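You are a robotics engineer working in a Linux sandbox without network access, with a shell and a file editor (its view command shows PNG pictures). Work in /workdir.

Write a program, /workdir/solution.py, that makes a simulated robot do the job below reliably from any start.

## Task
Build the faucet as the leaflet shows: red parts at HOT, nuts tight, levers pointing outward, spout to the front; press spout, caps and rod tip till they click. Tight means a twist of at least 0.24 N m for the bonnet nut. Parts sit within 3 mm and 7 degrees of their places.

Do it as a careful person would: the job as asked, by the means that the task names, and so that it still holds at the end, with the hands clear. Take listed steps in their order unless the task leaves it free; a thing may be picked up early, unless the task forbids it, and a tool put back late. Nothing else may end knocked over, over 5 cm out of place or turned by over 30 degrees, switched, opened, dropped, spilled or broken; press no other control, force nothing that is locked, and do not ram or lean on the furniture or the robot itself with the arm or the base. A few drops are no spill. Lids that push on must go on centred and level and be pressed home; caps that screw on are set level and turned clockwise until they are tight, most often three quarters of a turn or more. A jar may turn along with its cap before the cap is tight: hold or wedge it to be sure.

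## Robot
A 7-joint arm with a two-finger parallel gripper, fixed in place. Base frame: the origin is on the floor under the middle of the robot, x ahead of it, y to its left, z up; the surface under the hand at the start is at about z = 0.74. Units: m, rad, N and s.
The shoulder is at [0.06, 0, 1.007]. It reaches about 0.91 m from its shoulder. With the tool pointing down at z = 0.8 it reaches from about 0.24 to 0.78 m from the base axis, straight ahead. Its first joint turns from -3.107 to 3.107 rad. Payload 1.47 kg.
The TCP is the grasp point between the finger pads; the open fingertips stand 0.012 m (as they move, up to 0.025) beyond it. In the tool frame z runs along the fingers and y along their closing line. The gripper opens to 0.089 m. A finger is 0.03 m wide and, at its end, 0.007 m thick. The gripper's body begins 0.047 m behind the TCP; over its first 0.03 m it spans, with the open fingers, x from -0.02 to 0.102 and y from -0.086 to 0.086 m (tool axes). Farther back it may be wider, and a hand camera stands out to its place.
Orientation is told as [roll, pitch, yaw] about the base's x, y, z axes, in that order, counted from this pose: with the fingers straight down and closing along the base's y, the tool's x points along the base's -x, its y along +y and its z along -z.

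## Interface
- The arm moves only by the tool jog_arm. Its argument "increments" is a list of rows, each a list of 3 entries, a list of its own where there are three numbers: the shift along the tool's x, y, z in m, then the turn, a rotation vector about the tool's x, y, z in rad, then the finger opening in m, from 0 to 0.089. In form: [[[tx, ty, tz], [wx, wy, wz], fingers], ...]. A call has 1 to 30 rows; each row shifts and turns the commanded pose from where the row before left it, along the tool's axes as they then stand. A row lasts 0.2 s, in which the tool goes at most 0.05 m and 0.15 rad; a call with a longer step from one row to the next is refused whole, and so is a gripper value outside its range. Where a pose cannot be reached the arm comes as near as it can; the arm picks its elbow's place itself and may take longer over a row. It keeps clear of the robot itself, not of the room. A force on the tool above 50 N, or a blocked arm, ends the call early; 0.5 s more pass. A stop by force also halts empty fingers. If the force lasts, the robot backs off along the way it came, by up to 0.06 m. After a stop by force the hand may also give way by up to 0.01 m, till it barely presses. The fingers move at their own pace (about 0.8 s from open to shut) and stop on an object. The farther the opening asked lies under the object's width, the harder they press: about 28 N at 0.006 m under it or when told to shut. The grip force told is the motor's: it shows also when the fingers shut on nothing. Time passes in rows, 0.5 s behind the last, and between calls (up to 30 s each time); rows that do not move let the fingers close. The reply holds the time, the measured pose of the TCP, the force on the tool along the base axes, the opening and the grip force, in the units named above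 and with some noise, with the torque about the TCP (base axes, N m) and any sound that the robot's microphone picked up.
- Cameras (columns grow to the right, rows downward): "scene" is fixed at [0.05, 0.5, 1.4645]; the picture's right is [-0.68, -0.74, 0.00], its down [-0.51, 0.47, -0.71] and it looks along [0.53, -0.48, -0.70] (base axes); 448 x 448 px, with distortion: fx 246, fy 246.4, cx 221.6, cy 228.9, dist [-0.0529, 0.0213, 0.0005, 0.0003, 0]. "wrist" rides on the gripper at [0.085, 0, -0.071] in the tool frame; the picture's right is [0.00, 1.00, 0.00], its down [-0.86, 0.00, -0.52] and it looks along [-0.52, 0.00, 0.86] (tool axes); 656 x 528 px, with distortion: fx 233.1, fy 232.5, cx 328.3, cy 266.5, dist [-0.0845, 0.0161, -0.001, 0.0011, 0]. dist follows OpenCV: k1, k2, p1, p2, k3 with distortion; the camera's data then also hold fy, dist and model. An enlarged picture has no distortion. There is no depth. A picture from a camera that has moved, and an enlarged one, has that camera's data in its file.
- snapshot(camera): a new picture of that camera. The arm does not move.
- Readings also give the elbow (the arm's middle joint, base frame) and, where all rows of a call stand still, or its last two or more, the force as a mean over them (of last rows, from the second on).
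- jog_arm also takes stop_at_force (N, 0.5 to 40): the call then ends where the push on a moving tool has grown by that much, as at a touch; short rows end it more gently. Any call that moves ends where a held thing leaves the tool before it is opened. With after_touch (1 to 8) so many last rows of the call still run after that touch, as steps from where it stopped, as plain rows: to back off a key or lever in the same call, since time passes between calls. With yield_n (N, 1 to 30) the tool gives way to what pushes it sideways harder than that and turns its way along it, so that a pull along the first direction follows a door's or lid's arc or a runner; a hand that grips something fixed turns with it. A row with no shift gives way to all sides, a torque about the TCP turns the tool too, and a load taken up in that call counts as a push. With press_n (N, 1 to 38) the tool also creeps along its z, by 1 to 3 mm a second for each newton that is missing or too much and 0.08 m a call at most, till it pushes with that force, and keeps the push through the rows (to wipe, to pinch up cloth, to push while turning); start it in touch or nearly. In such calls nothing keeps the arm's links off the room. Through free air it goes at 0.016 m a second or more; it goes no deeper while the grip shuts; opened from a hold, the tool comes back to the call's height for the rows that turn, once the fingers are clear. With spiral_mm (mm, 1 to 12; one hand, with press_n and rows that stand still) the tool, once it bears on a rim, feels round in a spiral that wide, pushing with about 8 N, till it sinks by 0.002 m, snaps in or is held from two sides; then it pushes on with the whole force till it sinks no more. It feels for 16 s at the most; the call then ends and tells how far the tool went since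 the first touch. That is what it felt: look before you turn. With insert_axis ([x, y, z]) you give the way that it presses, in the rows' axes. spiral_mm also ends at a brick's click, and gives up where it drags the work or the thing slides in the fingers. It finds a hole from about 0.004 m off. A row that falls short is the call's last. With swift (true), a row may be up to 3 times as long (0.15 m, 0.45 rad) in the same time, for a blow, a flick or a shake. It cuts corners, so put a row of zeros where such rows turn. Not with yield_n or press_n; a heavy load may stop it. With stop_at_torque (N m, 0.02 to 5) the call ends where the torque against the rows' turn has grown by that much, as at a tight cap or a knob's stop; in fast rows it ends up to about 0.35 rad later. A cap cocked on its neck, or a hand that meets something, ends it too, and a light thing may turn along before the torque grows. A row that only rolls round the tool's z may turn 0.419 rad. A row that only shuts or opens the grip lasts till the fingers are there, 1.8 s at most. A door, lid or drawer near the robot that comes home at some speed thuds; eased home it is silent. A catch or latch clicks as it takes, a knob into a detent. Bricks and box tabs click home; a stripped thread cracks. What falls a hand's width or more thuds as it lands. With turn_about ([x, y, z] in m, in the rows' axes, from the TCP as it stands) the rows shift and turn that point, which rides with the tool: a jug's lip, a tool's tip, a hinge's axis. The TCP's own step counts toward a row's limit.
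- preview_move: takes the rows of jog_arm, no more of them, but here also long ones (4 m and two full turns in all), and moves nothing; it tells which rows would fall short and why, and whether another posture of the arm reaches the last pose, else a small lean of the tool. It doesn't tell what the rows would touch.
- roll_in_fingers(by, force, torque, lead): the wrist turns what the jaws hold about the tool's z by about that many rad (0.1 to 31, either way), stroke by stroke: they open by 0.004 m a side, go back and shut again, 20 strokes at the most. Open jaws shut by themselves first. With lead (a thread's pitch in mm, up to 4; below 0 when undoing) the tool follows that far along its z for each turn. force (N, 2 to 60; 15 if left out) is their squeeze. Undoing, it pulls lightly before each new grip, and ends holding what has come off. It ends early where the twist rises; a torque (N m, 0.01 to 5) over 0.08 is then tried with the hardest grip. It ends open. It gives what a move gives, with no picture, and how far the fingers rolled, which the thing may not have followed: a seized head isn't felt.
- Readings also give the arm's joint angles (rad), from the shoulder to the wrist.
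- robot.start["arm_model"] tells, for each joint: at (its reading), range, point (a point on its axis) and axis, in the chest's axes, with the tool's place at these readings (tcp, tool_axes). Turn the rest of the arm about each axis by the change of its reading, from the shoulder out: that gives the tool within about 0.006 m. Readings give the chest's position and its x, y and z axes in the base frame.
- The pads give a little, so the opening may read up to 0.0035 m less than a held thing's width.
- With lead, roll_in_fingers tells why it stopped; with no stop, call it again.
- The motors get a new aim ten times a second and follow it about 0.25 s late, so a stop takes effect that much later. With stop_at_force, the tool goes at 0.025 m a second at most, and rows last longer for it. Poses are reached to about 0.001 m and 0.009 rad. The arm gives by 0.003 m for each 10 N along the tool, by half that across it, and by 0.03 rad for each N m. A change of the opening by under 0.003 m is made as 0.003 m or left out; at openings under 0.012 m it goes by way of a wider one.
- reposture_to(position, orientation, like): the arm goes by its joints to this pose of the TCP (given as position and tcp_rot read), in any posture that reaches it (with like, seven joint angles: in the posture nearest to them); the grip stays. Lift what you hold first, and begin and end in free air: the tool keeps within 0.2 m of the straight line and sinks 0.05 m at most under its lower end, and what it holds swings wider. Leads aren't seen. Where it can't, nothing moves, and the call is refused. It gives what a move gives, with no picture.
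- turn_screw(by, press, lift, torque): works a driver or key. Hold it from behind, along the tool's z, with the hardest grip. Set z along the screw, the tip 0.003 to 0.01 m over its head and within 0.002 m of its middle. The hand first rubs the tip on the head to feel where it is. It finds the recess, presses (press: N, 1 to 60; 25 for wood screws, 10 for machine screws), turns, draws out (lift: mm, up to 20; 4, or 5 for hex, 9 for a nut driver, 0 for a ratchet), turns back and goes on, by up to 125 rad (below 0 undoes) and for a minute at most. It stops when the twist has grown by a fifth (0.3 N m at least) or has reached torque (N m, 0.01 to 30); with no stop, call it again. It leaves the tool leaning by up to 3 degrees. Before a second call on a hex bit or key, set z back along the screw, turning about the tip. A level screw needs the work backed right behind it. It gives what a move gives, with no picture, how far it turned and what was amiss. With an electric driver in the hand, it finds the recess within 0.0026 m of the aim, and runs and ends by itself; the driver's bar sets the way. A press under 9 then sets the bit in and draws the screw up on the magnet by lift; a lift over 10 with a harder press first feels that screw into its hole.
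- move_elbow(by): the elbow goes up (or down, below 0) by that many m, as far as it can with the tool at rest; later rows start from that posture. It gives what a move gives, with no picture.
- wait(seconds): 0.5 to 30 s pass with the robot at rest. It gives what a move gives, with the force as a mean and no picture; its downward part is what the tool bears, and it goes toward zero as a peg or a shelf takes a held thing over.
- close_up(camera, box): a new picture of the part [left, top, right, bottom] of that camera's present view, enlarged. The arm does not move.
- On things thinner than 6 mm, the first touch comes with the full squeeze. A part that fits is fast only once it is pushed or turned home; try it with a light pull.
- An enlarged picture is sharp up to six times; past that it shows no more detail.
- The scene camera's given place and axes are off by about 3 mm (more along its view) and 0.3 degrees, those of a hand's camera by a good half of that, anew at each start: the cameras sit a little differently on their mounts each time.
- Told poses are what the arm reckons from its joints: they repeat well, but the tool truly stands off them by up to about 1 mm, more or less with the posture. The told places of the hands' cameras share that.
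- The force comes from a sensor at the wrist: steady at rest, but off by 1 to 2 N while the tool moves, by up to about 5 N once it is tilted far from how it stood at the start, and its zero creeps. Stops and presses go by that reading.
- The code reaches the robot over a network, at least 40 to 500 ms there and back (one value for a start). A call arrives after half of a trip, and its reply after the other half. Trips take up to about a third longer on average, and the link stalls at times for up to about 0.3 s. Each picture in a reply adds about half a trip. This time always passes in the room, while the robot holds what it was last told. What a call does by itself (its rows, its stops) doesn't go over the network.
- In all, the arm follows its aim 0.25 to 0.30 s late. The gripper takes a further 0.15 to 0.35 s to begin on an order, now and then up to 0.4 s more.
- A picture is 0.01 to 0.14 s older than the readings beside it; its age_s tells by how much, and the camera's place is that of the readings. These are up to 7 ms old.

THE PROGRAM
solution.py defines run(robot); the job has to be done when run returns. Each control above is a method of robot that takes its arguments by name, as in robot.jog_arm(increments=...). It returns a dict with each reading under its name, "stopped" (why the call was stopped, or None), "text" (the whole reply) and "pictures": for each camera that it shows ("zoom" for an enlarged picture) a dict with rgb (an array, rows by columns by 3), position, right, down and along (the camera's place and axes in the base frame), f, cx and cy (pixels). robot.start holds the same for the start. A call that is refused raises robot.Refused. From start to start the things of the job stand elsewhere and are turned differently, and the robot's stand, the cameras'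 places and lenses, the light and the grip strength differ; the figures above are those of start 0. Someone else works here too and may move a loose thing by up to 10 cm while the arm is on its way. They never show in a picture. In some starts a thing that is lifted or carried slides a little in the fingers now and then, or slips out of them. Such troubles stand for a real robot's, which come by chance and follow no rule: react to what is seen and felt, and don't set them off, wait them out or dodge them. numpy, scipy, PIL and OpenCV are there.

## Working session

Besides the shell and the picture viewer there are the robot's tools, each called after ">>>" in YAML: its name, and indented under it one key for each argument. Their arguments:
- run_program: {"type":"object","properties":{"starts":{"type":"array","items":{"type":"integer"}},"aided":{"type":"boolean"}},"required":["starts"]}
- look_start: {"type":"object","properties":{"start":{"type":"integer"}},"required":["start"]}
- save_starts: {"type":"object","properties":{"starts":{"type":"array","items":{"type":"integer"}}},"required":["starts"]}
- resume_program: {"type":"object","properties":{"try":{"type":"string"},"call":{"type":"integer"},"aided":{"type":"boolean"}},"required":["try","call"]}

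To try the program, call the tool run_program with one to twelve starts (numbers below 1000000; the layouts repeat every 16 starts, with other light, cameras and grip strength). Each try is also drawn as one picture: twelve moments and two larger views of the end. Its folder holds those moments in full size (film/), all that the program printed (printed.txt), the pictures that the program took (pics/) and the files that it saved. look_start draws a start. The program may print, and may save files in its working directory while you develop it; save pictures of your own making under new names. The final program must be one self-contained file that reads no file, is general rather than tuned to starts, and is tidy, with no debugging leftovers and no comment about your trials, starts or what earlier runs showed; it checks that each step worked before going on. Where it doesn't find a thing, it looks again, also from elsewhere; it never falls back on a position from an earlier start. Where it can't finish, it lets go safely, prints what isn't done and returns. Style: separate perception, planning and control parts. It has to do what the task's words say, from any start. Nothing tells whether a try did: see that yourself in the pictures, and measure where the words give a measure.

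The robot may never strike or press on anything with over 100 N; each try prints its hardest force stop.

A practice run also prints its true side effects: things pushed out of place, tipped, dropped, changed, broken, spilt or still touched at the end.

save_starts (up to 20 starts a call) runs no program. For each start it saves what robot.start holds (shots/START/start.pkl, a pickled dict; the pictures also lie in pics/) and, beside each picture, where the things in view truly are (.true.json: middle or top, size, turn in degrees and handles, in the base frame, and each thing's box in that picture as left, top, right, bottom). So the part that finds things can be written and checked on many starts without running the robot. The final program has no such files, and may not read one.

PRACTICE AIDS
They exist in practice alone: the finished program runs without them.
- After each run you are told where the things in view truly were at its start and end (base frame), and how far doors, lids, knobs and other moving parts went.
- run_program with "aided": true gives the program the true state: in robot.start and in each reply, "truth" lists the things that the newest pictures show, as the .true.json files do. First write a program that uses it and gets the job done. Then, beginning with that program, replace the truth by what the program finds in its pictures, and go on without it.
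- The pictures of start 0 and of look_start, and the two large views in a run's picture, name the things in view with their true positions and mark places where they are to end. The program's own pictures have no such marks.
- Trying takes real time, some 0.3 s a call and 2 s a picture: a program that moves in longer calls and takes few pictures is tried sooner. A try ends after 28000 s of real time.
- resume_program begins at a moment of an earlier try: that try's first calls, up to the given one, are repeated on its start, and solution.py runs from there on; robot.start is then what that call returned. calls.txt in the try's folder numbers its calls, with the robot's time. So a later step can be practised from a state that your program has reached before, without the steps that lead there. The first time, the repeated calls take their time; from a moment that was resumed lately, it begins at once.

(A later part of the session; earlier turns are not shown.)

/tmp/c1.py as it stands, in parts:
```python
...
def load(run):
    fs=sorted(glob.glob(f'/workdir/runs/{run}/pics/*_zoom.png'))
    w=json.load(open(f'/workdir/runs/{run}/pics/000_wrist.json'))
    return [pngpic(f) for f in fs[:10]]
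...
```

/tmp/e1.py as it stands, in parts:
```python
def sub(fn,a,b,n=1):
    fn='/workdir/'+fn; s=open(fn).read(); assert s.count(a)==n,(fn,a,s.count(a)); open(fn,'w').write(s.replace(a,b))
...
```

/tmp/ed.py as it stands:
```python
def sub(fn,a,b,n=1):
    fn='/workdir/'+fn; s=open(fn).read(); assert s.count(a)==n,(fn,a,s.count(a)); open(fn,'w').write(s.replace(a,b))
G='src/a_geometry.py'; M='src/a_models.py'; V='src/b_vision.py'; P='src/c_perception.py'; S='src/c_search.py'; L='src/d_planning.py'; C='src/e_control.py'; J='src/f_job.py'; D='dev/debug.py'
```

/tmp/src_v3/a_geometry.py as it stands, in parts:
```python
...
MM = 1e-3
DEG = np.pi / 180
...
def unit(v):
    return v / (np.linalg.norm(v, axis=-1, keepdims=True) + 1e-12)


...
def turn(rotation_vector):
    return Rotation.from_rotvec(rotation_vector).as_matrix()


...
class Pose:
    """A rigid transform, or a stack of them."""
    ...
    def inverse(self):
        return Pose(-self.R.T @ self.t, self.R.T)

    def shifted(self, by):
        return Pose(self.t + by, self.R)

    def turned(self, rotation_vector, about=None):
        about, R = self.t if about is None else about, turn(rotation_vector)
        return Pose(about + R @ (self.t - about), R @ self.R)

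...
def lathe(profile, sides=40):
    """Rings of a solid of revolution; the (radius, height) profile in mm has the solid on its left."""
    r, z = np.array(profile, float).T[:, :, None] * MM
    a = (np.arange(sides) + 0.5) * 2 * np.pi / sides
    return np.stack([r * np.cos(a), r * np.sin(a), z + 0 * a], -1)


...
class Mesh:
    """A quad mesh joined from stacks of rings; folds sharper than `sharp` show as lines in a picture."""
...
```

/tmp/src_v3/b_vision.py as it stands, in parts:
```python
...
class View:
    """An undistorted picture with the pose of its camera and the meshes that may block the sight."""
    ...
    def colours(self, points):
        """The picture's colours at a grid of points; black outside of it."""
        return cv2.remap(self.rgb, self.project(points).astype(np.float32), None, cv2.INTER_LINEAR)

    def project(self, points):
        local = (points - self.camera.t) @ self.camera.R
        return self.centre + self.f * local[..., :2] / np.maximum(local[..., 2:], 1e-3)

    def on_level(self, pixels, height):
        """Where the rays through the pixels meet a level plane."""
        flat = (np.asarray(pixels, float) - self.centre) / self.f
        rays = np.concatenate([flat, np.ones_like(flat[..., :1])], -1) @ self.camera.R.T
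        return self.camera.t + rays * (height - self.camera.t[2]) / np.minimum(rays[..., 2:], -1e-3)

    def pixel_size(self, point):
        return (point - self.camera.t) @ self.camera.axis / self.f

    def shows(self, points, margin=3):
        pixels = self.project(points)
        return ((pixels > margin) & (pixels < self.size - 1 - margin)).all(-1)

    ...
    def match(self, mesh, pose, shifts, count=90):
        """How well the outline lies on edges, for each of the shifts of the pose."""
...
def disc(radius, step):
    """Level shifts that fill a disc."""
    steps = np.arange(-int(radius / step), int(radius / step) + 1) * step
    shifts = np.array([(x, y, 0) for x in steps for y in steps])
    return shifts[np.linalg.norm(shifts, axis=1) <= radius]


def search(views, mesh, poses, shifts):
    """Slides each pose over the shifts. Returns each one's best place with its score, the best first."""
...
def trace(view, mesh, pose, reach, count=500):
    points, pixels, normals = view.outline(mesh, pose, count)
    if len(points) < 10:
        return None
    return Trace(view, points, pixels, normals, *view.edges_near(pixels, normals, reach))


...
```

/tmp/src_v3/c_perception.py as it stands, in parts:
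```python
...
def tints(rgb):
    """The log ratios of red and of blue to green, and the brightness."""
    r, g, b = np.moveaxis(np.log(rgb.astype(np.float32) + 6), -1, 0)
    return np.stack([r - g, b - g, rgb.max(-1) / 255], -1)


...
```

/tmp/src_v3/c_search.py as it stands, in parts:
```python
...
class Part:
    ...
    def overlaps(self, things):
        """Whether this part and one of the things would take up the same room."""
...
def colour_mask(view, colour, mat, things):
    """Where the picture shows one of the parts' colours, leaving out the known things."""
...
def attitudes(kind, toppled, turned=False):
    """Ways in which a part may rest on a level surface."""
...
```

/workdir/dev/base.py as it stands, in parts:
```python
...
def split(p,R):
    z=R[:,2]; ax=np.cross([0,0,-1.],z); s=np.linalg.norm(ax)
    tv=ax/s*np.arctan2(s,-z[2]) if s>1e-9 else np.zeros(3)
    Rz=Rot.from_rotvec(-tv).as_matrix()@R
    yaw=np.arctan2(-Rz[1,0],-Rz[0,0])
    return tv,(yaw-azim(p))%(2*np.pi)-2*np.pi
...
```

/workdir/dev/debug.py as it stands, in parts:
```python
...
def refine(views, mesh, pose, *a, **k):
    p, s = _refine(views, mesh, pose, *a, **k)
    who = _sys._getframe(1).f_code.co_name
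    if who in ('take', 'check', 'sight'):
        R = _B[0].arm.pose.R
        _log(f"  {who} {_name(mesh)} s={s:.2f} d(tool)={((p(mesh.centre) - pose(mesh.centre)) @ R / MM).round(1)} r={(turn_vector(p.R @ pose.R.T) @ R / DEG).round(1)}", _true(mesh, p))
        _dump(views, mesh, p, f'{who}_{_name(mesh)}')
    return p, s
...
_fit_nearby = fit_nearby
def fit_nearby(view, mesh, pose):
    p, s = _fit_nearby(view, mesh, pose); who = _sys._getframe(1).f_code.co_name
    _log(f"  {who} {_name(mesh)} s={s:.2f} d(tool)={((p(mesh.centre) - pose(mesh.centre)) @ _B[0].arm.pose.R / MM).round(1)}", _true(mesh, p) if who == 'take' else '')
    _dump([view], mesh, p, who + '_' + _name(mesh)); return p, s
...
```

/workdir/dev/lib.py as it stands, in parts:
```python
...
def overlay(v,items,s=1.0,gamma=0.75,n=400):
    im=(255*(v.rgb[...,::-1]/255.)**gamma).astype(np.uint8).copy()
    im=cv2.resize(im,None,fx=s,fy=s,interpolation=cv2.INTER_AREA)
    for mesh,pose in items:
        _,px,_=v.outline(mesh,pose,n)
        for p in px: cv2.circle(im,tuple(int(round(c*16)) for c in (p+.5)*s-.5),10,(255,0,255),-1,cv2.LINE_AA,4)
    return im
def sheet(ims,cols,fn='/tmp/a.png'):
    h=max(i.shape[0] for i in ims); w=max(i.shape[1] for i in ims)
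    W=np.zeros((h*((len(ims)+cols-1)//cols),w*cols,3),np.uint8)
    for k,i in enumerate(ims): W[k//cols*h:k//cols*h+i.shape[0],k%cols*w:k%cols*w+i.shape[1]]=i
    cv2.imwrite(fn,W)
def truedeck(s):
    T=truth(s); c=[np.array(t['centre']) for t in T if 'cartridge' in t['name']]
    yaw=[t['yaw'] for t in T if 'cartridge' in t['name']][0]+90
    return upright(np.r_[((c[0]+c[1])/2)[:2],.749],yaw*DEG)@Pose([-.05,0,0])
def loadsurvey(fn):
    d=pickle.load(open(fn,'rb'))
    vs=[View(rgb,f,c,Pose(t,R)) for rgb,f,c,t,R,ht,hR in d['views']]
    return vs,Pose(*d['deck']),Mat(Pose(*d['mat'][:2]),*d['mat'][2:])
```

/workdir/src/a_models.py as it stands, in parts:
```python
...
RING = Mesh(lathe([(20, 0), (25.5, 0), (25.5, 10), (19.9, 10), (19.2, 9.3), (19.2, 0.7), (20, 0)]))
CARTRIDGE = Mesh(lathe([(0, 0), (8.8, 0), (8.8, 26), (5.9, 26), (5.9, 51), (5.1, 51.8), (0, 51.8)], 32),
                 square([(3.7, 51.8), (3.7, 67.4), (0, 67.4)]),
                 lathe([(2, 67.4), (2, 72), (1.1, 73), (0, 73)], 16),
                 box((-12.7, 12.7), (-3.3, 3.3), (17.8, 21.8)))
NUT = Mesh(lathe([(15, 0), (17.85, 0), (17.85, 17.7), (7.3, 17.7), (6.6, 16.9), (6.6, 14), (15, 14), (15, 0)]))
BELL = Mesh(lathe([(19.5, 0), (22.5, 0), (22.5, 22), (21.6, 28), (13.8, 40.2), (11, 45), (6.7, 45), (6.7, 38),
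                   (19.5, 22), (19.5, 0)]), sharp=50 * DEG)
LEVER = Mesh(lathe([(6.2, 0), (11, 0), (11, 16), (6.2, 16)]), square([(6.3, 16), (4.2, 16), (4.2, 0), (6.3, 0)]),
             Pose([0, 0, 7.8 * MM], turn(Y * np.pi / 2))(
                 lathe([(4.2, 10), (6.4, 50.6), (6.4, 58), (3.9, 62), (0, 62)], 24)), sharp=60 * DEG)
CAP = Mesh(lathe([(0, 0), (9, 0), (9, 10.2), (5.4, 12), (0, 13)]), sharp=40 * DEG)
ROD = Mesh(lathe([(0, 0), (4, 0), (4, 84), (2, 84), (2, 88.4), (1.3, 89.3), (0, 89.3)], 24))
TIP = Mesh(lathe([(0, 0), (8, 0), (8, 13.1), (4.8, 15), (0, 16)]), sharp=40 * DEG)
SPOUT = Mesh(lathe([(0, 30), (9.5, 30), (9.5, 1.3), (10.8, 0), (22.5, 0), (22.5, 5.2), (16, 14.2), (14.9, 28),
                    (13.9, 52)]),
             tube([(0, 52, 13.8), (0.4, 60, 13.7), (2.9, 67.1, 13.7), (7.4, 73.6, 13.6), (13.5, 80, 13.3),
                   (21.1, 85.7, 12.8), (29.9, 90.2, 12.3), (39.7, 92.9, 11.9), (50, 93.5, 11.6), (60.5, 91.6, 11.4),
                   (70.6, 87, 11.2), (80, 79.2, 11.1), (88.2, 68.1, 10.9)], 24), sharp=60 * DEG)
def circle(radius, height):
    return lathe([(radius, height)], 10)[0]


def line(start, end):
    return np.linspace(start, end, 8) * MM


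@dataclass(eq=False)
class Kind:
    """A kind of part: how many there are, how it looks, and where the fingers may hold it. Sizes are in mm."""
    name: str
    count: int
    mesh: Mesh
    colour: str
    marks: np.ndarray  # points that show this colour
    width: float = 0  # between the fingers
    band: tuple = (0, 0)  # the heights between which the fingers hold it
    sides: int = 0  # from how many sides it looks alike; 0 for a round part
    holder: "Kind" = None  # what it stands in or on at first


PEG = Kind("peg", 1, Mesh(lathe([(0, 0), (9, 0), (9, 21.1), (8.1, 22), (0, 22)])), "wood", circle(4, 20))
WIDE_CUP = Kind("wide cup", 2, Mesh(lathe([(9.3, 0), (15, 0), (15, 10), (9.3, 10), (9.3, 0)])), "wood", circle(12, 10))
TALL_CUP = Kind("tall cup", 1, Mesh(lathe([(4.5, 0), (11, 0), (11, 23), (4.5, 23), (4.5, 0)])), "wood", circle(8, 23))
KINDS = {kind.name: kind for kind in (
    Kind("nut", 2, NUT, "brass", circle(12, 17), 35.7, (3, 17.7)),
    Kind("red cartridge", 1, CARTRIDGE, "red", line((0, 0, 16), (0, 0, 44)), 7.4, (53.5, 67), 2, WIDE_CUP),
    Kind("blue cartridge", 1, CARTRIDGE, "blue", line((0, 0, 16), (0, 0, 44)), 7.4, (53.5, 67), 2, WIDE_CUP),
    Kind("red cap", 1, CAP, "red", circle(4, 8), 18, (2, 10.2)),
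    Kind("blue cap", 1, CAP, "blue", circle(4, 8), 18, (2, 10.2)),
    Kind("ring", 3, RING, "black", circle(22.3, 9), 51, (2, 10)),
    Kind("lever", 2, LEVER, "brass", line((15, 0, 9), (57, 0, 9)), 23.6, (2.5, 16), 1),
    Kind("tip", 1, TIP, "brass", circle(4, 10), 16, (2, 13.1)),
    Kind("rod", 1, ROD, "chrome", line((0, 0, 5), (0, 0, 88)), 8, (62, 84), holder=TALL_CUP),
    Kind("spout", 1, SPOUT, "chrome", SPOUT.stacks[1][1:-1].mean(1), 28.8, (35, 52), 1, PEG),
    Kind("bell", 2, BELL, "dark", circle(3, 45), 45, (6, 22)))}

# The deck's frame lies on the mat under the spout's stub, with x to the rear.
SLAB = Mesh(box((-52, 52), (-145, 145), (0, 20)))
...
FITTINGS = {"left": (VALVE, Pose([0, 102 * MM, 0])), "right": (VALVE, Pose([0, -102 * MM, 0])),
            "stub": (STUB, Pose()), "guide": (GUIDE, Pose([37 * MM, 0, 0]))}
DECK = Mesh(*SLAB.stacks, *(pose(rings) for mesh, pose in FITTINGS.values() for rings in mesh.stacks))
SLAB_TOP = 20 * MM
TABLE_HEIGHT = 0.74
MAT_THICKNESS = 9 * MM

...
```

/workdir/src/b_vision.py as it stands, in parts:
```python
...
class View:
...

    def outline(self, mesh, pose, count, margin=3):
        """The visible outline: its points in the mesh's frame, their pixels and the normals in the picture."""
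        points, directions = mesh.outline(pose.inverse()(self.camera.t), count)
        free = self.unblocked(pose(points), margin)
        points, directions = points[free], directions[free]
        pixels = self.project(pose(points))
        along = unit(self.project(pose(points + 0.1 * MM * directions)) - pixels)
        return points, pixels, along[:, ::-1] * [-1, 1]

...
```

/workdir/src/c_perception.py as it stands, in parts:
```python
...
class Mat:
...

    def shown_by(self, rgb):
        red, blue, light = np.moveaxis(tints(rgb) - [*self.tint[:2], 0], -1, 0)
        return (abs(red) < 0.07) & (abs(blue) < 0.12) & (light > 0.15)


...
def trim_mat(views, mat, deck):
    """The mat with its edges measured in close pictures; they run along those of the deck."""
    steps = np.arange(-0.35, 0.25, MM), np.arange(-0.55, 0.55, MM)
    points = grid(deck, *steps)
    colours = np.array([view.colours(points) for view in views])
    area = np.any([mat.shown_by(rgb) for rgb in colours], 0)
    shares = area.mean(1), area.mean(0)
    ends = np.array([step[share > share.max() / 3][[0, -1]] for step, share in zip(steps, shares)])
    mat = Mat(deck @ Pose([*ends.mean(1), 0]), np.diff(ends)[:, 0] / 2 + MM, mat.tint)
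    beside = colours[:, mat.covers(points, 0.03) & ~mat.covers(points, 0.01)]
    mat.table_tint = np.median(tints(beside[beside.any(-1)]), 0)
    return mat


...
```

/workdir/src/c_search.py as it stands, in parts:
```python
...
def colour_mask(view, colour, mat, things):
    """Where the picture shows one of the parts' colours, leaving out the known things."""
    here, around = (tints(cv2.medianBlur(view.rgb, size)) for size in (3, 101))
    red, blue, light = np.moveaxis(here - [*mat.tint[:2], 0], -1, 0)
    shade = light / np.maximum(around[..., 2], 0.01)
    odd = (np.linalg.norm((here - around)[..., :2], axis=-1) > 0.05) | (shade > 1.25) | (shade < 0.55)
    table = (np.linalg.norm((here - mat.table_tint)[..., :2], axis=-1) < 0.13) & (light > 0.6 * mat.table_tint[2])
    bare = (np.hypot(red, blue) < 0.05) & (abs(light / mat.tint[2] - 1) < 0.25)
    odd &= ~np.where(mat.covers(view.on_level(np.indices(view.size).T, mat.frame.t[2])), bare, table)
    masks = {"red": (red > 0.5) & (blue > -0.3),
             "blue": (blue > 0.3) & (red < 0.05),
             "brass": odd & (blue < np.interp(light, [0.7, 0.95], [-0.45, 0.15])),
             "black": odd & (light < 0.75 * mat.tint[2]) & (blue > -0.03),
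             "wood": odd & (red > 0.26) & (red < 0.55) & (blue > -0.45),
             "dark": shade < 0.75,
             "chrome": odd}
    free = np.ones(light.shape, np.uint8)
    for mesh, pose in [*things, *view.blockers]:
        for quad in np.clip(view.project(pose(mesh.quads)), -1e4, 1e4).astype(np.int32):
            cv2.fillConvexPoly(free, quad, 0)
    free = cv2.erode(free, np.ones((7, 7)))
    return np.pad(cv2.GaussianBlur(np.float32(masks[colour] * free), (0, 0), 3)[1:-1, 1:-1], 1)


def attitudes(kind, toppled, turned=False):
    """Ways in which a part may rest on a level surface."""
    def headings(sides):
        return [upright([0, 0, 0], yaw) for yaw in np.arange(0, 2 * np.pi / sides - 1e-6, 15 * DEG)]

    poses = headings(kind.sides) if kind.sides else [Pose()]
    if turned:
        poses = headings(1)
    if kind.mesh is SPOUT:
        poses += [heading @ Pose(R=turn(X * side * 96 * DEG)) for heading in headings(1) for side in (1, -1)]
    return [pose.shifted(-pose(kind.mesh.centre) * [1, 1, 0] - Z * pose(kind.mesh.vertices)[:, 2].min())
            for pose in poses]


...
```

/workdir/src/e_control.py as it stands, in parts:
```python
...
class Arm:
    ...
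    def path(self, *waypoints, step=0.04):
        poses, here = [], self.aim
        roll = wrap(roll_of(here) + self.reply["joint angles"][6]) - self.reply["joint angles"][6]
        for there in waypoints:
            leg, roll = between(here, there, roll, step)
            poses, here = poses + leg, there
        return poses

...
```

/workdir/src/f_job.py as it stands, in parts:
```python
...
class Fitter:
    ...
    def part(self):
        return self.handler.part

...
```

```bash
cd /workdir; for s in 0 11; do grep -B6 "cannot get" runs/029_start$s/log.txt | cut -c1-170; done;  for s in 13 2; do grep -B6 "in the way" runs/029_start$s/log.txt | cut -c1-170; done; grep -B4 "left the fingers" runs/029_start11/log.txt | cut -c1-170; python3 - <<'E'
exec(open('/workdir/dev/lib.py').read())
ims=[];seen={}
for f in sorted(glob.glob('/workdir/runs/029_start*/o*_drop.pkl')):
    d=pickle.load(open(f,'rb')); t=d['true']; k=d['kind'].split()[-1]
    key=(k,round(t['tilt']/30))
    if t['tilt']<80 or seen.get(key,0)>=1+(key in(('nut',6),('cap',6),('cartridge',3),('lever',3))): continue
    seen[key]=seen.get(key,0)+1
    for x in d['views'][:2 if k in('tip','lever','cap','bell') and seen[key]==1 else 1]:
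        v=View(x[0],x[1],x[2],Pose(*x[3:]))
        c=v.project(np.array(t['centre'])).astype(int); r=int((KINDS[d['kind']].mesh.radius+0.004)/v.pixel_size(np.array(t['centre'])))
        im=cv2.resize(overlay(v,[])[max(c[1]-r,0):c[1]+r,max(c[0]-r,0):c[0]+r],(250,250),interpolation=cv2.INTER_CUBIC)
        cv2.putText(im,f"{k} {t['tilt']}",(3,15),0,0.5,(0,255,255)); ims.append(im)
sheet(ims,6); print(len(ims))
E
```

```text
[192|354] DROP lever (left) from 0.105 went 0.022 deck [-95.  25.   8.] {'centre': [0.45, 0.035, 0.757], 'size': [0.074, 0.024, 0.016], 'yaw': -49.0, 'tilt': 2, 'foot_top
[200|366]   locate lever s=0.81 at [417.  209.8 749.7] moved [-0.2 -0.3 -0.1] tilt 1.6 yaw 109 err [0.3 0.  0. ] tilt 2 yaw 110.0
[200|366]   no plan (4.0s)
[200|366]   no plan (2.7s)
[200|366]   no plan (2.9s)
[200|366]   no plan (1.4s)
[200|366] TROUBLE the hand cannot get at the lever at [0.435 0.226 0.87 ] in ['_run_code', '<module>', 'run', 'run', 'take_for']
[201|418] DROP lever (left) from 0.102 went 0.051 deck [-84. 335.   8.] {'centre': [0.224, 0.57, 0.757], 'size': [0.074, 0.024, 0.016], 'yaw': -53.0, 'tilt': 2, 'foot_top
[209|433]   locate lever s=0.66 at [566.  133.4 749.7] moved [-1.2 -1.3  0.7] tilt 0.7 yaw -45 err [ 0.8 -0.7  1. ] tilt 0 yaw -46.0
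[209|433]   no plan (4.1s)
[209|433]   no plan (4.9s)
[209|433]   no plan (2.2s)
[209|433]   no plan (0.0s)
[209|433] TROUBLE the hand cannot get at the lever at [0.606 0.099 0.868] in ['_run_code', '<module>', 'run', 'run', 'take_for']
[281|514] DROP rod (guide) from 0.107 went 0.01 deck [-127.  223.    4.] {'centre': [0.418, 0.233, 0.753], 'size': [0.008, 0.008, 0.09], 'yaw': -142.0, 'tilt': 90, 'foot_
[286|524]     unwound [ 0.58 -0.02 -0.06  1.69  0.    1.48  0.  ]
[292|532]   locate tip s=0.85 at [431.3   1.9 748.6] moved [-0.4  0.2  0. ] tilt 0.5 yaw 2 err [-0.6 -0.1 -0.4] tilt 0 yaw 54.0
[292|532]   plan cost 0.04 grip-lean 0 lean 1 roll 0.20 at [ 0.  0. 27.] open 30 (0.3s)
[294|536]   take tip s=0.85 d(tool)=[-0.1  0.   0. ] err [-0.7 -0.1 -0.4] tilt 0 yaw 54.0
[296|539]     touch [ 1.3  0.3 11.1] F [0.1 0.1 0.4]
[296|539] TROUBLE something is in the way at the tip at [0.433 0.002 0.787] in ['<module>', 'run', 'run', 'take_for', 'take']
[280|639]     grip 8.0 of 8.0 F [-0.2  0.2 -0.1] 28.3N
[286|655] DROP rod (guide) from 0.108 went 0.011 deck [  24. -364.    3.] {'centre': [0.759, 0.189, 0.753], 'size': [0.008, 0.008, 0.09], 'yaw': -127.0, 'tilt': 90, 'foot
[294|671]   locate tip s=0.72 at [412.6 325.1 749.8] moved [ 0.6 -1.3 -0.7] tilt 0.3 yaw -4 err [-0.4  1.1  0.8] tilt 0 yaw 121.0
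[294|671]   plan cost 1.33 grip-lean 0 lean 0 roll -1.49 at [-10.5   0.   27. ] open 30 (10.5s)
[296|686]   take tip s=0.87 d(tool)=[ 0.6 -0.2 -0. ] err [0.2 0.9 0.8] tilt 0 yaw 121.0
[298|690]     touch [-0.2 -0.3  7.6] F [ 0.3 -0.1  0.1]
[298|690] TROUBLE something is in the way at the tip at [0.42  0.317 0.784] in ['<module>', 'run', 'run', 'take_for', 'take']
[120|255]   plan cost 0.54 grip-lean 8 lean 8 roll 0.04 at [-0.6  0.  28.7] open 50 (0.5s)
[122|260]   take nut s=0.73 d(tool)=[0.4 0.2 0.1] err [-0.4 -0.3  0.1] tilt 0 yaw 109.0
[128|270]     grip 35.9 of 35.7 F [-0.3 -0.2  0.4] 27.6N
[129|270]     stopped: stopped in row 4: the held thing left the tool; the commanded pose is now the measured one
[129|271] TROUBLE the part left the fingers at [0.751 0.244 0.806] in ['move', 'follow', 'command', '_note2', 'note']
25
```

View /tmp/a.png

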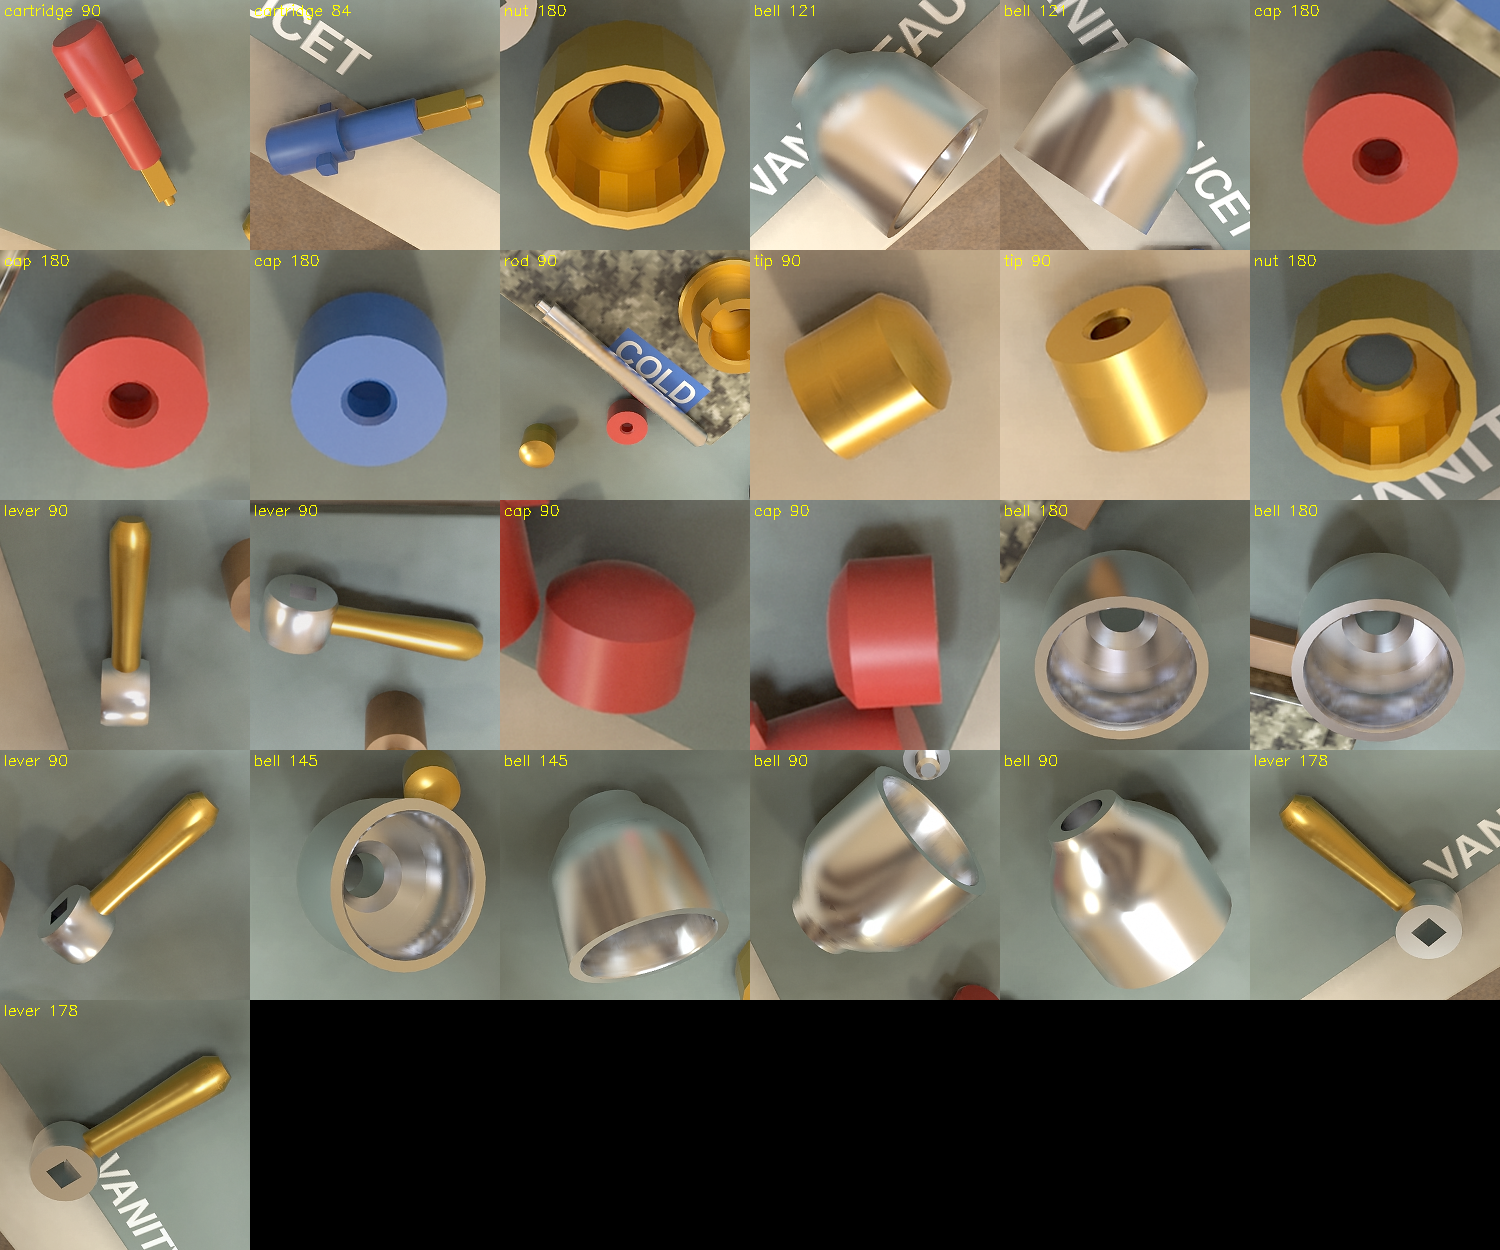

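```bash
cd /workdir; cat /tmp/ed.py - > /tmp/e1.py <<'E'
# models
sub(M,'CAP = Mesh(lathe([(0, 0), (9, 0), (9, 10.2), (5.4, 12), (0, 13)]), sharp=40 * DEG)','CAP = Mesh(lathe([(0, 6), (2.5, 6), (2.5, 0.7), (3.2, 0), (9, 0), (9, 10.2), (5.4, 12), (0, 13)]), sharp=40 * DEG)')
sub(M,'TIP = Mesh(lathe([(0, 0), (8, 0), (8, 13.1), (4.8, 15), (0, 16)]), sharp=40 * DEG)','TIP = Mesh(lathe([(0, 6), (2.3, 6), (2.3, 0.7), (3, 0), (8, 0), (8, 13.1), (4.8, 15), (0, 16)]), sharp=40 * DEG)')
sub(M,'''    sides: int = 0  # from how many sides it looks alike; 0 for a round part
    holder: "Kind" = None  # what it stands in or on at first
''','''    falls: tuple = ()  # the tilts about x, in degrees, at which it can lie
    sides: int = 0  # from how many sides it looks alike; 0 for a round part
    holder: "Kind" = None  # what it stands in or on at first

    def look(self, lying):
        """The colour and its marks. Upright chrome mirrors the mat, so only a hole in it shows; lying, it shines."""
        return ("chrome", circle(12, 14)) if lying and self.colour == "dark" else (self.colour, self.marks)
''')
s=open('/workdir/'+M).read(); a=s.index('KINDS = {'); b=s.index("# The deck's frame")
s=s[:a]+'''KINDS = {kind.name: kind for kind in (
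    Kind("nut", 2, NUT, "brass", circle(12, 17), 35.7, (3, 17.7), (90, 180)),
    *(Kind(f"{colour} cartridge", 1, CARTRIDGE, colour, line((0, 0, 16), (0, 0, 44)), 7.4, (53.5, 67), (90,), 2,
           WIDE_CUP) for colour in ("red", "blue")),
    *(Kind(f"{colour} cap", 1, CAP, colour, circle(4, 8), 18, (2, 10.2), (90, 180)) for colour in ("red", "blue")),
    Kind("ring", 3, RING, "black", circle(22.3, 9), 51, (2, 10)),
    Kind("lever", 2, LEVER, "brass", line((15, 0, 9), (57, 0, 9)), 23.6, (2.5, 16), (90,), 1),
    Kind("tip", 1, TIP, "brass", circle(4, 10), 16, (2, 13.1), (90, 180)),
    Kind("rod", 1, ROD, "chrome", line((0, 0, 5), (0, 0, 88)), 8, (62, 84), (90,), 0, TALL_CUP),
    Kind("spout", 1, SPOUT, "chrome", SPOUT.stacks[1][1:-1].mean(1), 28.8, (35, 56), (96, -96), 1, PEG),
    Kind("bell", 2, BELL, "dark", circle(3, 45), 45, (6, 22), (90, 122, 180)))}

'''+s[b:]
open('/workdir/'+M,'w').write(s)
sub(M,'''SLAB_TOP = 20 * MM
''','''SLAB_TOP = 20 * MM
DECK_BLOCKS = np.array([(52, 145, 20), (64, 30, 14), (30, 157, 14)]) * MM  # slab and cleats: half sizes and heights
''')
# ground
s=open('/workdir/'+P).read(); a=s.index('@dataclass\nclass Mat'); b=s.index("    def shown_by")
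s=s[:a]+'''def beyond_edges(frame, half, points):
    """How far points lie outside a level rectangle, along its x and along its y."""
    return abs(frame.inverse()(points)[..., :2]) - half


@dataclass
class Mat:
    """The teal mat: its frame and half sizes, its own and the table's tints as the camera shows them, and the
    deck on it with a picture of its bare top."""
    frame: Pose
    half: np.ndarray
    tint: np.ndarray
    table_tint: np.ndarray = None
    deck: Pose = None
    bare_deck: View = None

    def covers(self, points, margin=0.0):
        return beyond_edges(self.frame, self.half, points).max(-1) < margin

    def height_at(self, points):
        """The height of the table, the mat or the deck."""
        on_deck = beyond_edges(self.deck, DECK_BLOCKS[:, :2], points[..., None, :]).max(-1) < 0
        return self.frame.t[2] - MAT_THICKNESS * ~self.covers(points) + (on_deck * DECK_BLOCKS[:, 2]).max(-1)

    def rest(self, mesh, pose):
        """The pose raised or lowered until the part just touches the ground."""
        points = pose(mesh.surface)
        return pose.shifted(Z * (self.height_at(points) - points[:, 2]).max())

    def hover(self, mesh, pose):
        """How far a pose is from one in which the part could rest: it needs ground on all sides of its middle."""
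        points = pose(mesh.surface)
        gaps = points[:, 2] - self.height_at(points)
        sides = (points - points.mean(0)) @ unit(circle(1, 0)).T > -mesh.radius / 4
        return max(-gaps.min(), *(gaps[side].min() for side in sides.T))

    def nearest_edge(self, point):
        """The outward direction at the nearest edge of the mat or the deck, and how far off that edge is."""
        frame, half = min((self.frame, self.half), (self.deck, DECK_BLOCKS[0, :2]),
                          key=lambda top: abs(beyond_edges(*top, point).max()))
        beyond = beyond_edges(frame, half, point)
        outward = frame.R[:, beyond.argmax()]
        return outward * np.sign((point - frame.t) @ outward), abs(beyond.max())

    def hides_deck(self, view):
        """Where a picture shows something else than the grain of the deck's top."""
        points = view.on_level(np.indices(view.size).T, self.deck.t[2] + SLAB_TOP)
        on_top = beyond_edges(self.deck, DECK_BLOCKS[0, :2], points).max(-1) < -2 * MM
        if not on_top.any():
            return on_top

        def mean(image, size):
            return cv2.GaussianBlur(image, (0, 0), size / max(view.pixel_size(self.deck.t), 0.3 * MM))

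        now, before = (np.log(np.float32(rgb).mean(-1) + 6) for rgb in (view.rgb, self.bare_deck.colours(points)))
        now, before = (mean(image, 0.7 * MM) - mean(image, 3 * MM) for image in (now, before))
        return on_top & (mean(now * before, 2 * MM) + 3e-4 < 0.25 * mean(now ** 2 + before ** 2, 2 * MM))

'''+s[b:]
open('/workdir/'+P,'w').write(s)
sub(P,'''    mat.table_tint = np.median(tints(beside[beside.any(-1)]), 0)
''','''    mat.table_tint, mat.deck = np.median(tints(beside[beside.any(-1)]), 0), deck
    mat.bare_deck = max(views, key=lambda view: view.shows(deck(SLAB.surface)).sum())
''')
E
python3 /tmp/e1.py; cat >> dev/lib.py <<'E'
def firstmat(run):
    f=sorted(glob.glob(run+'/o*_survey.pkl'))[0]; vs,deck,mat=loadsurvey(f)
    mat.deck=deck; mat.bare_deck=max(vs,key=lambda v:v.shows(deck(SLAB.surface)).sum()); return mat
def mkview(x): return View(x[0],x[1],x[2],Pose(*x[3:5]))
E
python3 - <<'E'
exec(open('/workdir/dev/lib.py').read())
ims=[]
for run,k in (('029_start0',2),('029_start2',2),('029_start3',3)):
    mat=firstmat('/workdir/runs/'+run); vs,_,_=loadsurvey(sorted(glob.glob(f'/workdir/runs/{run}/o*_survey.pkl'))[-1])
    v=vs[k]; t=time.time(); m=mat.hides_deck(v); print(time.time()-t)
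    im=overlay(v,[]); ims.append(cv2.resize(im,None,fx=.75,fy=.75)); im=im.copy(); im[m]=im[m]//2+np.uint8([127,0,127]); ims.append(cv2.resize(im,None,fx=.75,fy=.75))
sheet(ims[0::2]+ims[1::2],3)
E
```

```text
0.11183023452758789
0.08052563667297363
0.08142447471618652
```

View /tmp/a.png

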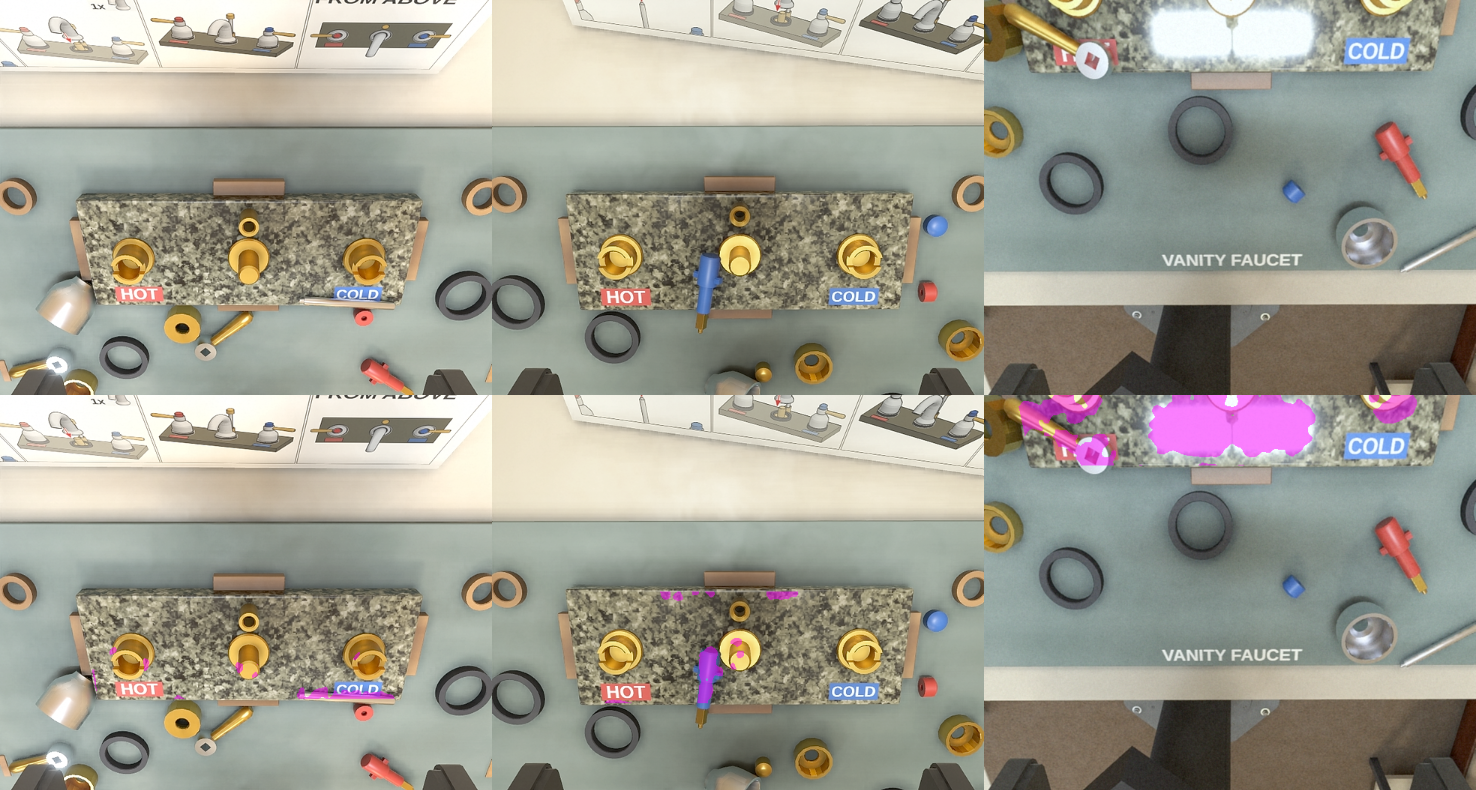

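```bash
cd /workdir; cat /tmp/ed.py - > /tmp/e1.py <<'E'
sub(S,'''    free = np.ones(light.shape, np.uint8)
    for mesh, pose in [*things, *view.blockers]:
        for quad in np.clip(view.project(pose(mesh.quads)), -1e4, 1e4).astype(np.int32):
            cv2.fillConvexPoly(free, quad, 0)
    free = cv2.erode(free, np.ones((7, 7)))
    return np.pad(''','''    free = (~view.silhouette([(SLAB, mat.deck)]) | hidden) & ~view.silhouette([*things, *view.blockers])
    return np.pad(''')
sub(S,'''    odd &= ~np.where(mat.covers(view.on_level(np.indices(view.size).T, mat.frame.t[2])), bare, table)
''','''    hidden = mat.hides_deck(view)
    odd = hidden | odd & ~np.where(mat.covers(view.on_level(np.indices(view.size).T, mat.frame.t[2])), bare, table)
''')
sub(V,'''    def outline(self, mesh, pose, count, margin=3):''','''    def silhouette(self, things):
        """The pixels that the things cover, and a few around them."""
        mask = np.zeros(self.rgb.shape[:2], np.uint8)
        for mesh, pose in things:
            for quad in np.clip(self.project(pose(mesh.quads)), -1e4, 1e4).astype(np.int32):
                cv2.fillConvexPoly(mask, quad, 1)
        return cv2.dilate(mask, np.ones((7, 7))) > 0

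    def outline(self, mesh, pose, count, margin=3):''')
s=open('/workdir/'+S).read(); a=s.index('def attitudes'); b=s.index("def fit_nearby")
s=s[:a]+'''def attitudes(kind, tilts):
    """The poses in which a part rests on a level surface at some tilts in degrees, centred over the origin."""
    poses = []
    for tilt in tilts:
        sides = kind.sides if tilt % 180 == 0 else 1
        for yaw in np.arange(0, 360 / sides, 15) if sides else [0]:
            pose = Pose(R=turn(Z * yaw * DEG) @ turn(X * tilt * DEG))
            poses.append(pose.shifted(-pose(kind.mesh.centre) * [1, 1, 0] - Z * pose(kind.mesh.vertices)[:, 2].min()))
    return poses


def marked(view, mask, points):
    """How many of the points show in the picture, and how many of those lie in the mask."""
    pixels = np.clip(np.round(view.project(points)).astype(int), 0, view.size - 1)
    return np.array([view.shows(points).sum(-1), mask[pixels[..., 1], pixels[..., 0]].sum(-1)])


def proposals(views, masks, marks, poses, spots, count):
    """Shifts the poses to those of the spots at which the pictures show the marks' colour."""
    seen, tally = [view.shows(spots, -30) for view in views], np.zeros((2, len(poses), len(spots)), np.float32)
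    for k, pose in enumerate(poses):
        for view, mask, inside in zip(views, masks, seen):
            tally[:, k, inside] += marked(view, mask, spots[inside, None] + pose(marks))
    shares = tally[1] / (np.maximum(tally[0], len(marks)) + 1)
    found = []
    while len(found) < count and shares.max() > 0.25:
        k, spot = np.unravel_index(shares.argmax(), shares.shape)
        found.append(poses[k].shifted(spots[spot]))
        alike = [np.trace(pose.R.T @ poses[k].R) > 2.7 for pose in poses]
        shares[np.ix_(alike, np.linalg.norm(spots - spots[spot], axis=1) < 0.013)] = 0
    return found


def leanings(mesh, pose, pivot, mat):
    """The pose as it would rest, and the ways in which it could lean over an edge of the mat or the deck there."""
    outward, distance = mat.nearest_edge(pose(mesh.centre))
    tilts = np.array([0, 6, 12, 17, 23, 31, 41] if distance < min(mesh.radius, 0.04) + 8 * MM else [0]) * DEG
    return [mat.rest(mesh, pose.turned(np.cross(Z, outward) * tilt, pivot)) for tilt in tilts]


def find_parts(views, kind, mat, spots, things, lying):
    """Candidates for upright or lying parts of a kind at the spots, scored by outline and colour."""
    colour, marks = kind.look(lying)
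    masks = [colour_mask(view, colour, mat, things) for view in views]
    mesh = Mesh(*kind.mesh.stacks, *kind.holder.mesh.stacks) if kind.holder and not lying else kind.mesh
    spots, poses = np.c_[spots[:, :2], mat.height_at(spots)], attitudes(kind, kind.falls if lying else [0])
    turns, matches, found = np.array([-5, 0, 5] if kind.sides or lying else [0]) * DEG, [], []
    for rough in proposals(views, masks, marks, poses, spots, 300 if colour == "chrome" else 80):
        centre = rough(marks.mean(0))
        off_middle = np.array([abs(view.project(centre) / view.size - 0.5).max() for view in views])
        showing = np.flatnonzero(off_middle <= max(off_middle.min(), 0.45))
        coarse = [views[k].coarse(centre, 0.9 * MM) for k in showing]
        poses = [pose for angle in turns for pose in leanings(mesh, rough.turned(Z * angle, centre), centre, mat)]
        for score, pose in search(coarse, mesh, poses, disc(0.009 + mesh.radius / 9, 1.1 * MM)):
            pose = mat.rest(mesh, pose)
            if mat.hover(mesh, pose) < 3.5 * MM:
                matches.append((score, pose, showing, coarse))
                break
    for _, pose, showing, coarse in sorted(matches, key=lambda match: -match[0])[:4 * kind.count + 10]:
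        spread = [0.003, 0.003, 0.0005, 0.03, 0.03, 0.1]
        pose, score = refine([views[k] for k in showing], mesh, pose, spread, reaches=(8, 5, 3, 3))
        coloured = max(marked(views[k], masks[k], pose(marks))[1] for k in showing)
        clear = np.mean([view.match(mesh, pose, np.zeros((1, 3)), 200) for view in coarse])
        found.append(Part(kind, pose, (score / 2 + clear) * min(0.7 + coloured / len(marks), 1)))
    return sorted(found, key=lambda part: -part.score)


'''+s[b:]
open('/workdir/'+S,'w').write(s)
E
python3 /tmp/e1.py
cat > /tmp/d1.py <<'E'
exec(open('/workdir/dev/lib.py').read())
# survey stage on the overview of each drop; other parts are masked by their true boxes (as spheres/meshes)
def truething(t):
    for key,k in (('cartridge','red cartridge'),('bell','bell'),('lever','lever'),('ring','ring'),('lift rod','rod'),('nut','nut'),('cap','red cap'),('spout','spout'),('rod tip','tip')):
        if key in t['name']: return KINDS[k]
def load(f):
    d=pickle.load(open(f,'rb')); mat=firstmat(os.path.dirname(f)); kind=KINDS[d['kind']]; t=d['true']
    things=[(m,mat.deck@p) for m,p in FITTINGS.values()]
    H={k.name:k for k in (PEG,WIDE_CUP,TALL_CUP)}|KINDS
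    for n,tt,R in d['things']:
        k=H[n]; pose=Pose(tt,R); c=pose(k.mesh.centre)
        o=min([x for x in d['truth'] if truething(x)],key=lambda x:np.linalg.norm(x['centre']-c))
        if o['tilt']>45 and np.linalg.norm(o['centre']-c)<0.01:
            r=k.mesh.radius/MM*0.8; things.append((Mesh(lathe([(0,0),(r,0),(r,1),(0,1)])),Pose(c)))
        else: things.append((k.mesh,pose))
    return d,mat,kind,t,things
if __name__=='__main__':
  for f in sorted(glob.glob('/workdir/runs/029_start*/o*_drop.pkl'))[int(sys.argv[1])::2]:
    d,mat,kind,t,things=load(f)
    if sys.argv[2:] and kind.name.split()[-1] not in sys.argv[2:]: continue
    v=mkview(d['over']); t0=time.time(); c=np.array(t['centre'])
    P=[p for lying in (False,True) if kind.falls or not lying for p in find_parts([v],kind,mat,d['spot']+disc(0.16,5*MM),things,lying)]
    P=[p for p in sorted(P,key=lambda p:-p.score) if not p.overlaps(things[:4])]
    good=[k for k,p in enumerate(P) if np.linalg.norm(p.centre-c)<0.012]
    bad=max([p.score for p in P if np.linalg.norm(p.centre-c)>0.03],default=0)
    g=P[good[0]] if good else None
    print(f[23:-9],kind.name.split()[-1],t['tilt'],'z',round((c[2]-.749)/MM),'|',*( [f'rank {good[0]} s={g.score:.2f} tilt {g.pose.tilt/DEG:.0f} err {np.linalg.norm(g.centre-c)/MM:.1f}'] if g else ['NONE']),f'bad {bad:.2f} {time.time()-t0:.0f}s',flush=True)
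E
export OMP_NUM_THREADS=1; (python3 /tmp/d1.py 0 > /tmp/o0.txt & python3 /tmp/d1.py 1 > /tmp/o1.txt; wait); cat /tmp/o0.txt /tmp/o1.txt | sort -k2,2 -k3,3n
```

```text
2/o023 bell 90 z 23 | rank 0 s=0.71 tilt 89 err 1.3 bad 0.31 8s
0/o019 bell 121 z 21 | rank 6 s=0.53 tilt 86 err 8.9 bad 0.83 15s
0/o022 bell 121 z 21 | rank 0 s=0.62 tilt 112 err 2.7 bad 0.51 19s
11/o021 bell 121 z 21 | rank 0 s=0.71 tilt 121 err 0.9 bad 0.56 10s
11/o024 bell 121 z 21 | rank 11 s=0.45 tilt 90 err 6.4 bad 0.75 11s
1/o023 bell 122 z 21 | rank 2 s=0.70 tilt 122 err 1.2 bad 0.76 8s
13/o020 bell 122 z 21 | rank 0 s=0.76 tilt 122 err 0.6 bad 0.61 11s
3/o021 bell 122 z 21 | rank 0 s=0.77 tilt 122 err 1.5 bad 0.72 8s
2/o020 bell 145 z 24 | rank 1 s=0.54 tilt 90 err 3.6 bad 0.58 13s
13/o023 bell 180 z 22 | rank 0 s=0.89 tilt 180 err 1.1 bad 0.57 11s
3/o024 bell 180 z 22 | rank 0 s=0.84 tilt 180 err 0.7 bad 0.83 10s
1/o037 cap 0 z -3 | rank 0 s=1.11 tilt 0 err 1.4 bad 0.00 1s
13/o034 cap 0 z 6 | rank 0 s=1.06 tilt 0 err 0.7 bad 0.40 1s
2/o035 cap 0 z 6 | rank 0 s=1.07 tilt 0 err 1.9 bad 0.00 1s
1/o034 cap 90 z 9 | rank 0 s=0.78 tilt 92 err 1.5 bad 0.23 2s
2/o032 cap 90 z 9 | rank 0 s=0.95 tilt 89 err 1.5 bad 0.00 1s
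3/o035 cap 90 z 9 | rank 0 s=0.84 tilt 90 err 0.6 bad 0.00 1s
11/o031 cap 91 z 9 | rank 0 s=0.75 tilt 92 err 0.7 bad 0.00 2s
0/o029 cap 180 z 6 | rank 0 s=1.05 tilt 2 err 1.7 bad 0.68 1s
0/o032 cap 180 z 6 | rank 0 s=1.06 tilt 1 err 0.9 bad 0.00 1s
11/o034 cap 180 z 6 | rank 0 s=0.95 tilt 0 err 0.9 bad 0.64 1s
3/o032 cap 180 z 6 | rank 0 s=1.08 tilt 1 err 0.7 bad 0.51 1s
1/o014 cartridge 63 z 24 | rank 0 s=0.42 tilt 65 err 6.3 bad 0.30 4s
0/o010 cartridge 84 z 6 | rank 0 s=0.68 tilt 84 err 0.2 bad 0.39 5s
0/o007 cartridge 90 z 9 | rank 0 s=0.73 tilt 88 err 0.4 bad 0.33 2s
1/o011 cartridge 90 z 9 | rank 0 s=0.69 tilt 90 err 1.7 bad 0.29 3s
11/o009 cartridge 90 z 9 | rank 0 s=0.65 tilt 88 err 0.5 bad 0.38 3s
11/o012 cartridge 90 z 9 | rank 0 s=0.59 tilt 90 err 0.6 bad 0.29 5s
13/o008 cartridge 90 z 9 | rank 0 s=0.69 tilt 90 err 0.7 bad 0.31 4s
13/o011 cartridge 90 z 9 | rank 0 s=0.68 tilt 91 err 0.6 bad 0.28 2s
2/o008 cartridge 90 z 9 | rank 0 s=0.69 tilt 89 err 1.2 bad 0.32 3s
2/o011 cartridge 90 z 29 | rank 0 s=0.69 tilt 89 err 1.7 bad 0.48 5s
3/o009 cartridge 90 z 9 | rank 0 s=0.70 tilt 88 err 0.8 bad 0.30 2s
3/o012 cartridge 90 z 9 | rank 0 s=0.69 tilt 89 err 0.8 bad 0.33 3s
1/o031 lever 0 z 8 | rank 0 s=0.83 tilt 1 err 1.4 bad 0.17 2s
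2/o026 lever 1 z 8 | rank 0 s=0.84 tilt 2 err 1.6 bad 0.29 3s
0/o025 lever 2 z 8 | rank 0 s=0.84 tilt 1 err 1.1 bad 0.38 8s
11/o027 lever 2 z 8 | rank 0 s=0.78 tilt 2 err 1.7 bad 0.51 3s
3/o029 lever 2 z 28 | rank 0 s=0.74 tilt 0 err 1.9 bad 0.43 7s
1/o028 lever 90 z 9 | rank 0 s=0.62 tilt 0 err 1.2 bad 0.27 5s
13/o026 lever 90 z 9 | rank 0 s=0.57 tilt 1 err 1.9 bad 0.48 5s
13/o029 lever 90 z 9 | rank 0 s=0.60 tilt 1 err 1.9 bad 0.46 7s
2/o029 lever 178 z 8 | rank 0 s=0.83 tilt 1 err 2.2 bad 0.45 6s
0/o013 nut 0 z 9 | rank 0 s=1.12 tilt 0 err 0.6 bad 0.64 3s
1/o017 nut 0 z 9 | rank 0 s=1.10 tilt 0 err 2.0 bad 0.66 4s
13/o014 nut 0 z 9 | rank 0 s=1.04 tilt 0 err 0.7 bad 0.76 4s
3/o015 nut 20 z 14 | rank 0 s=0.99 tilt 25 err 5.0 bad 0.65 4s
0/o016 nut 180 z 9 | rank 0 s=0.94 tilt 179 err 0.6 bad 0.76 3s
1/o020 nut 180 z 9 | rank 0 s=0.92 tilt 180 err 2.0 bad 0.73 4s
13/o017 nut 180 z 9 | rank 0 s=0.94 tilt 180 err 0.6 bad 0.00 2s
2/o014 nut 180 z 9 | rank 0 s=0.97 tilt 179 err 1.5 bad 0.72 3s
2/o017 nut 180 z 9 | rank 0 s=0.97 tilt 179 err 2.6 bad 0.71 4s
3/o018 nut 180 z 9 | rank 0 s=0.93 tilt 180 err 1.5 bad 0.81 3s
13/o005 ring 0 z 5 | rank 0 s=0.86 tilt 1 err 0.7 bad 0.00 0s
2/o005 ring 0 z 5 | rank 0 s=0.88 tilt 3 err 4.5 bad 0.00 0s
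3/o006 ring 0 z 5 | rank 0 s=0.82 tilt 3 err 3.2 bad 0.21 0s
11/o006 ring 21 z 14 | rank 0 s=0.55 tilt 3 err 9.1 bad 0.23 1s
1/o008 ring 27 z 16 | rank 0 s=0.92 tilt 27 err 1.3 bad 0.14 1s
0/o035 rod 90 z 24 | rank 0 s=0.66 tilt 90 err 2.1 bad 0.44 17s
1/o040 rod 90 z 4 | rank 0 s=0.59 tilt 81 err 6.1 bad 0.56 7s
11/o037 rod 90 z 4 | rank 0 s=0.60 tilt 90 err 6.1 bad 0.51 15s
13/o037 rod 90 z 4 | rank 0 s=0.57 tilt 90 err 10.1 bad 0.56 8s
2/o038 rod 90 z 4 | rank 0 s=0.57 tilt 107 err 9.9 bad 0.46 8s
3/o038 rod 90 z 4 | rank 0 s=0.62 tilt 93 err 4.3 bad 0.61 17s
0/o038 tip 90 z -1 | rank 0 s=0.88 tilt 92 err 1.0 bad 0.56 1s
1/o043 tip 90 z 8 | rank 0 s=0.92 tilt 1 err 0.8 bad 0.42 1s
11/o040 tip 90 z 8 | rank 0 s=0.90 tilt 3 err 1.3 bad 0.77 2s
3/o041 tip 90 z 8 | rank 0 s=0.77 tilt 91 err 0.5 bad 0.56 2s
```

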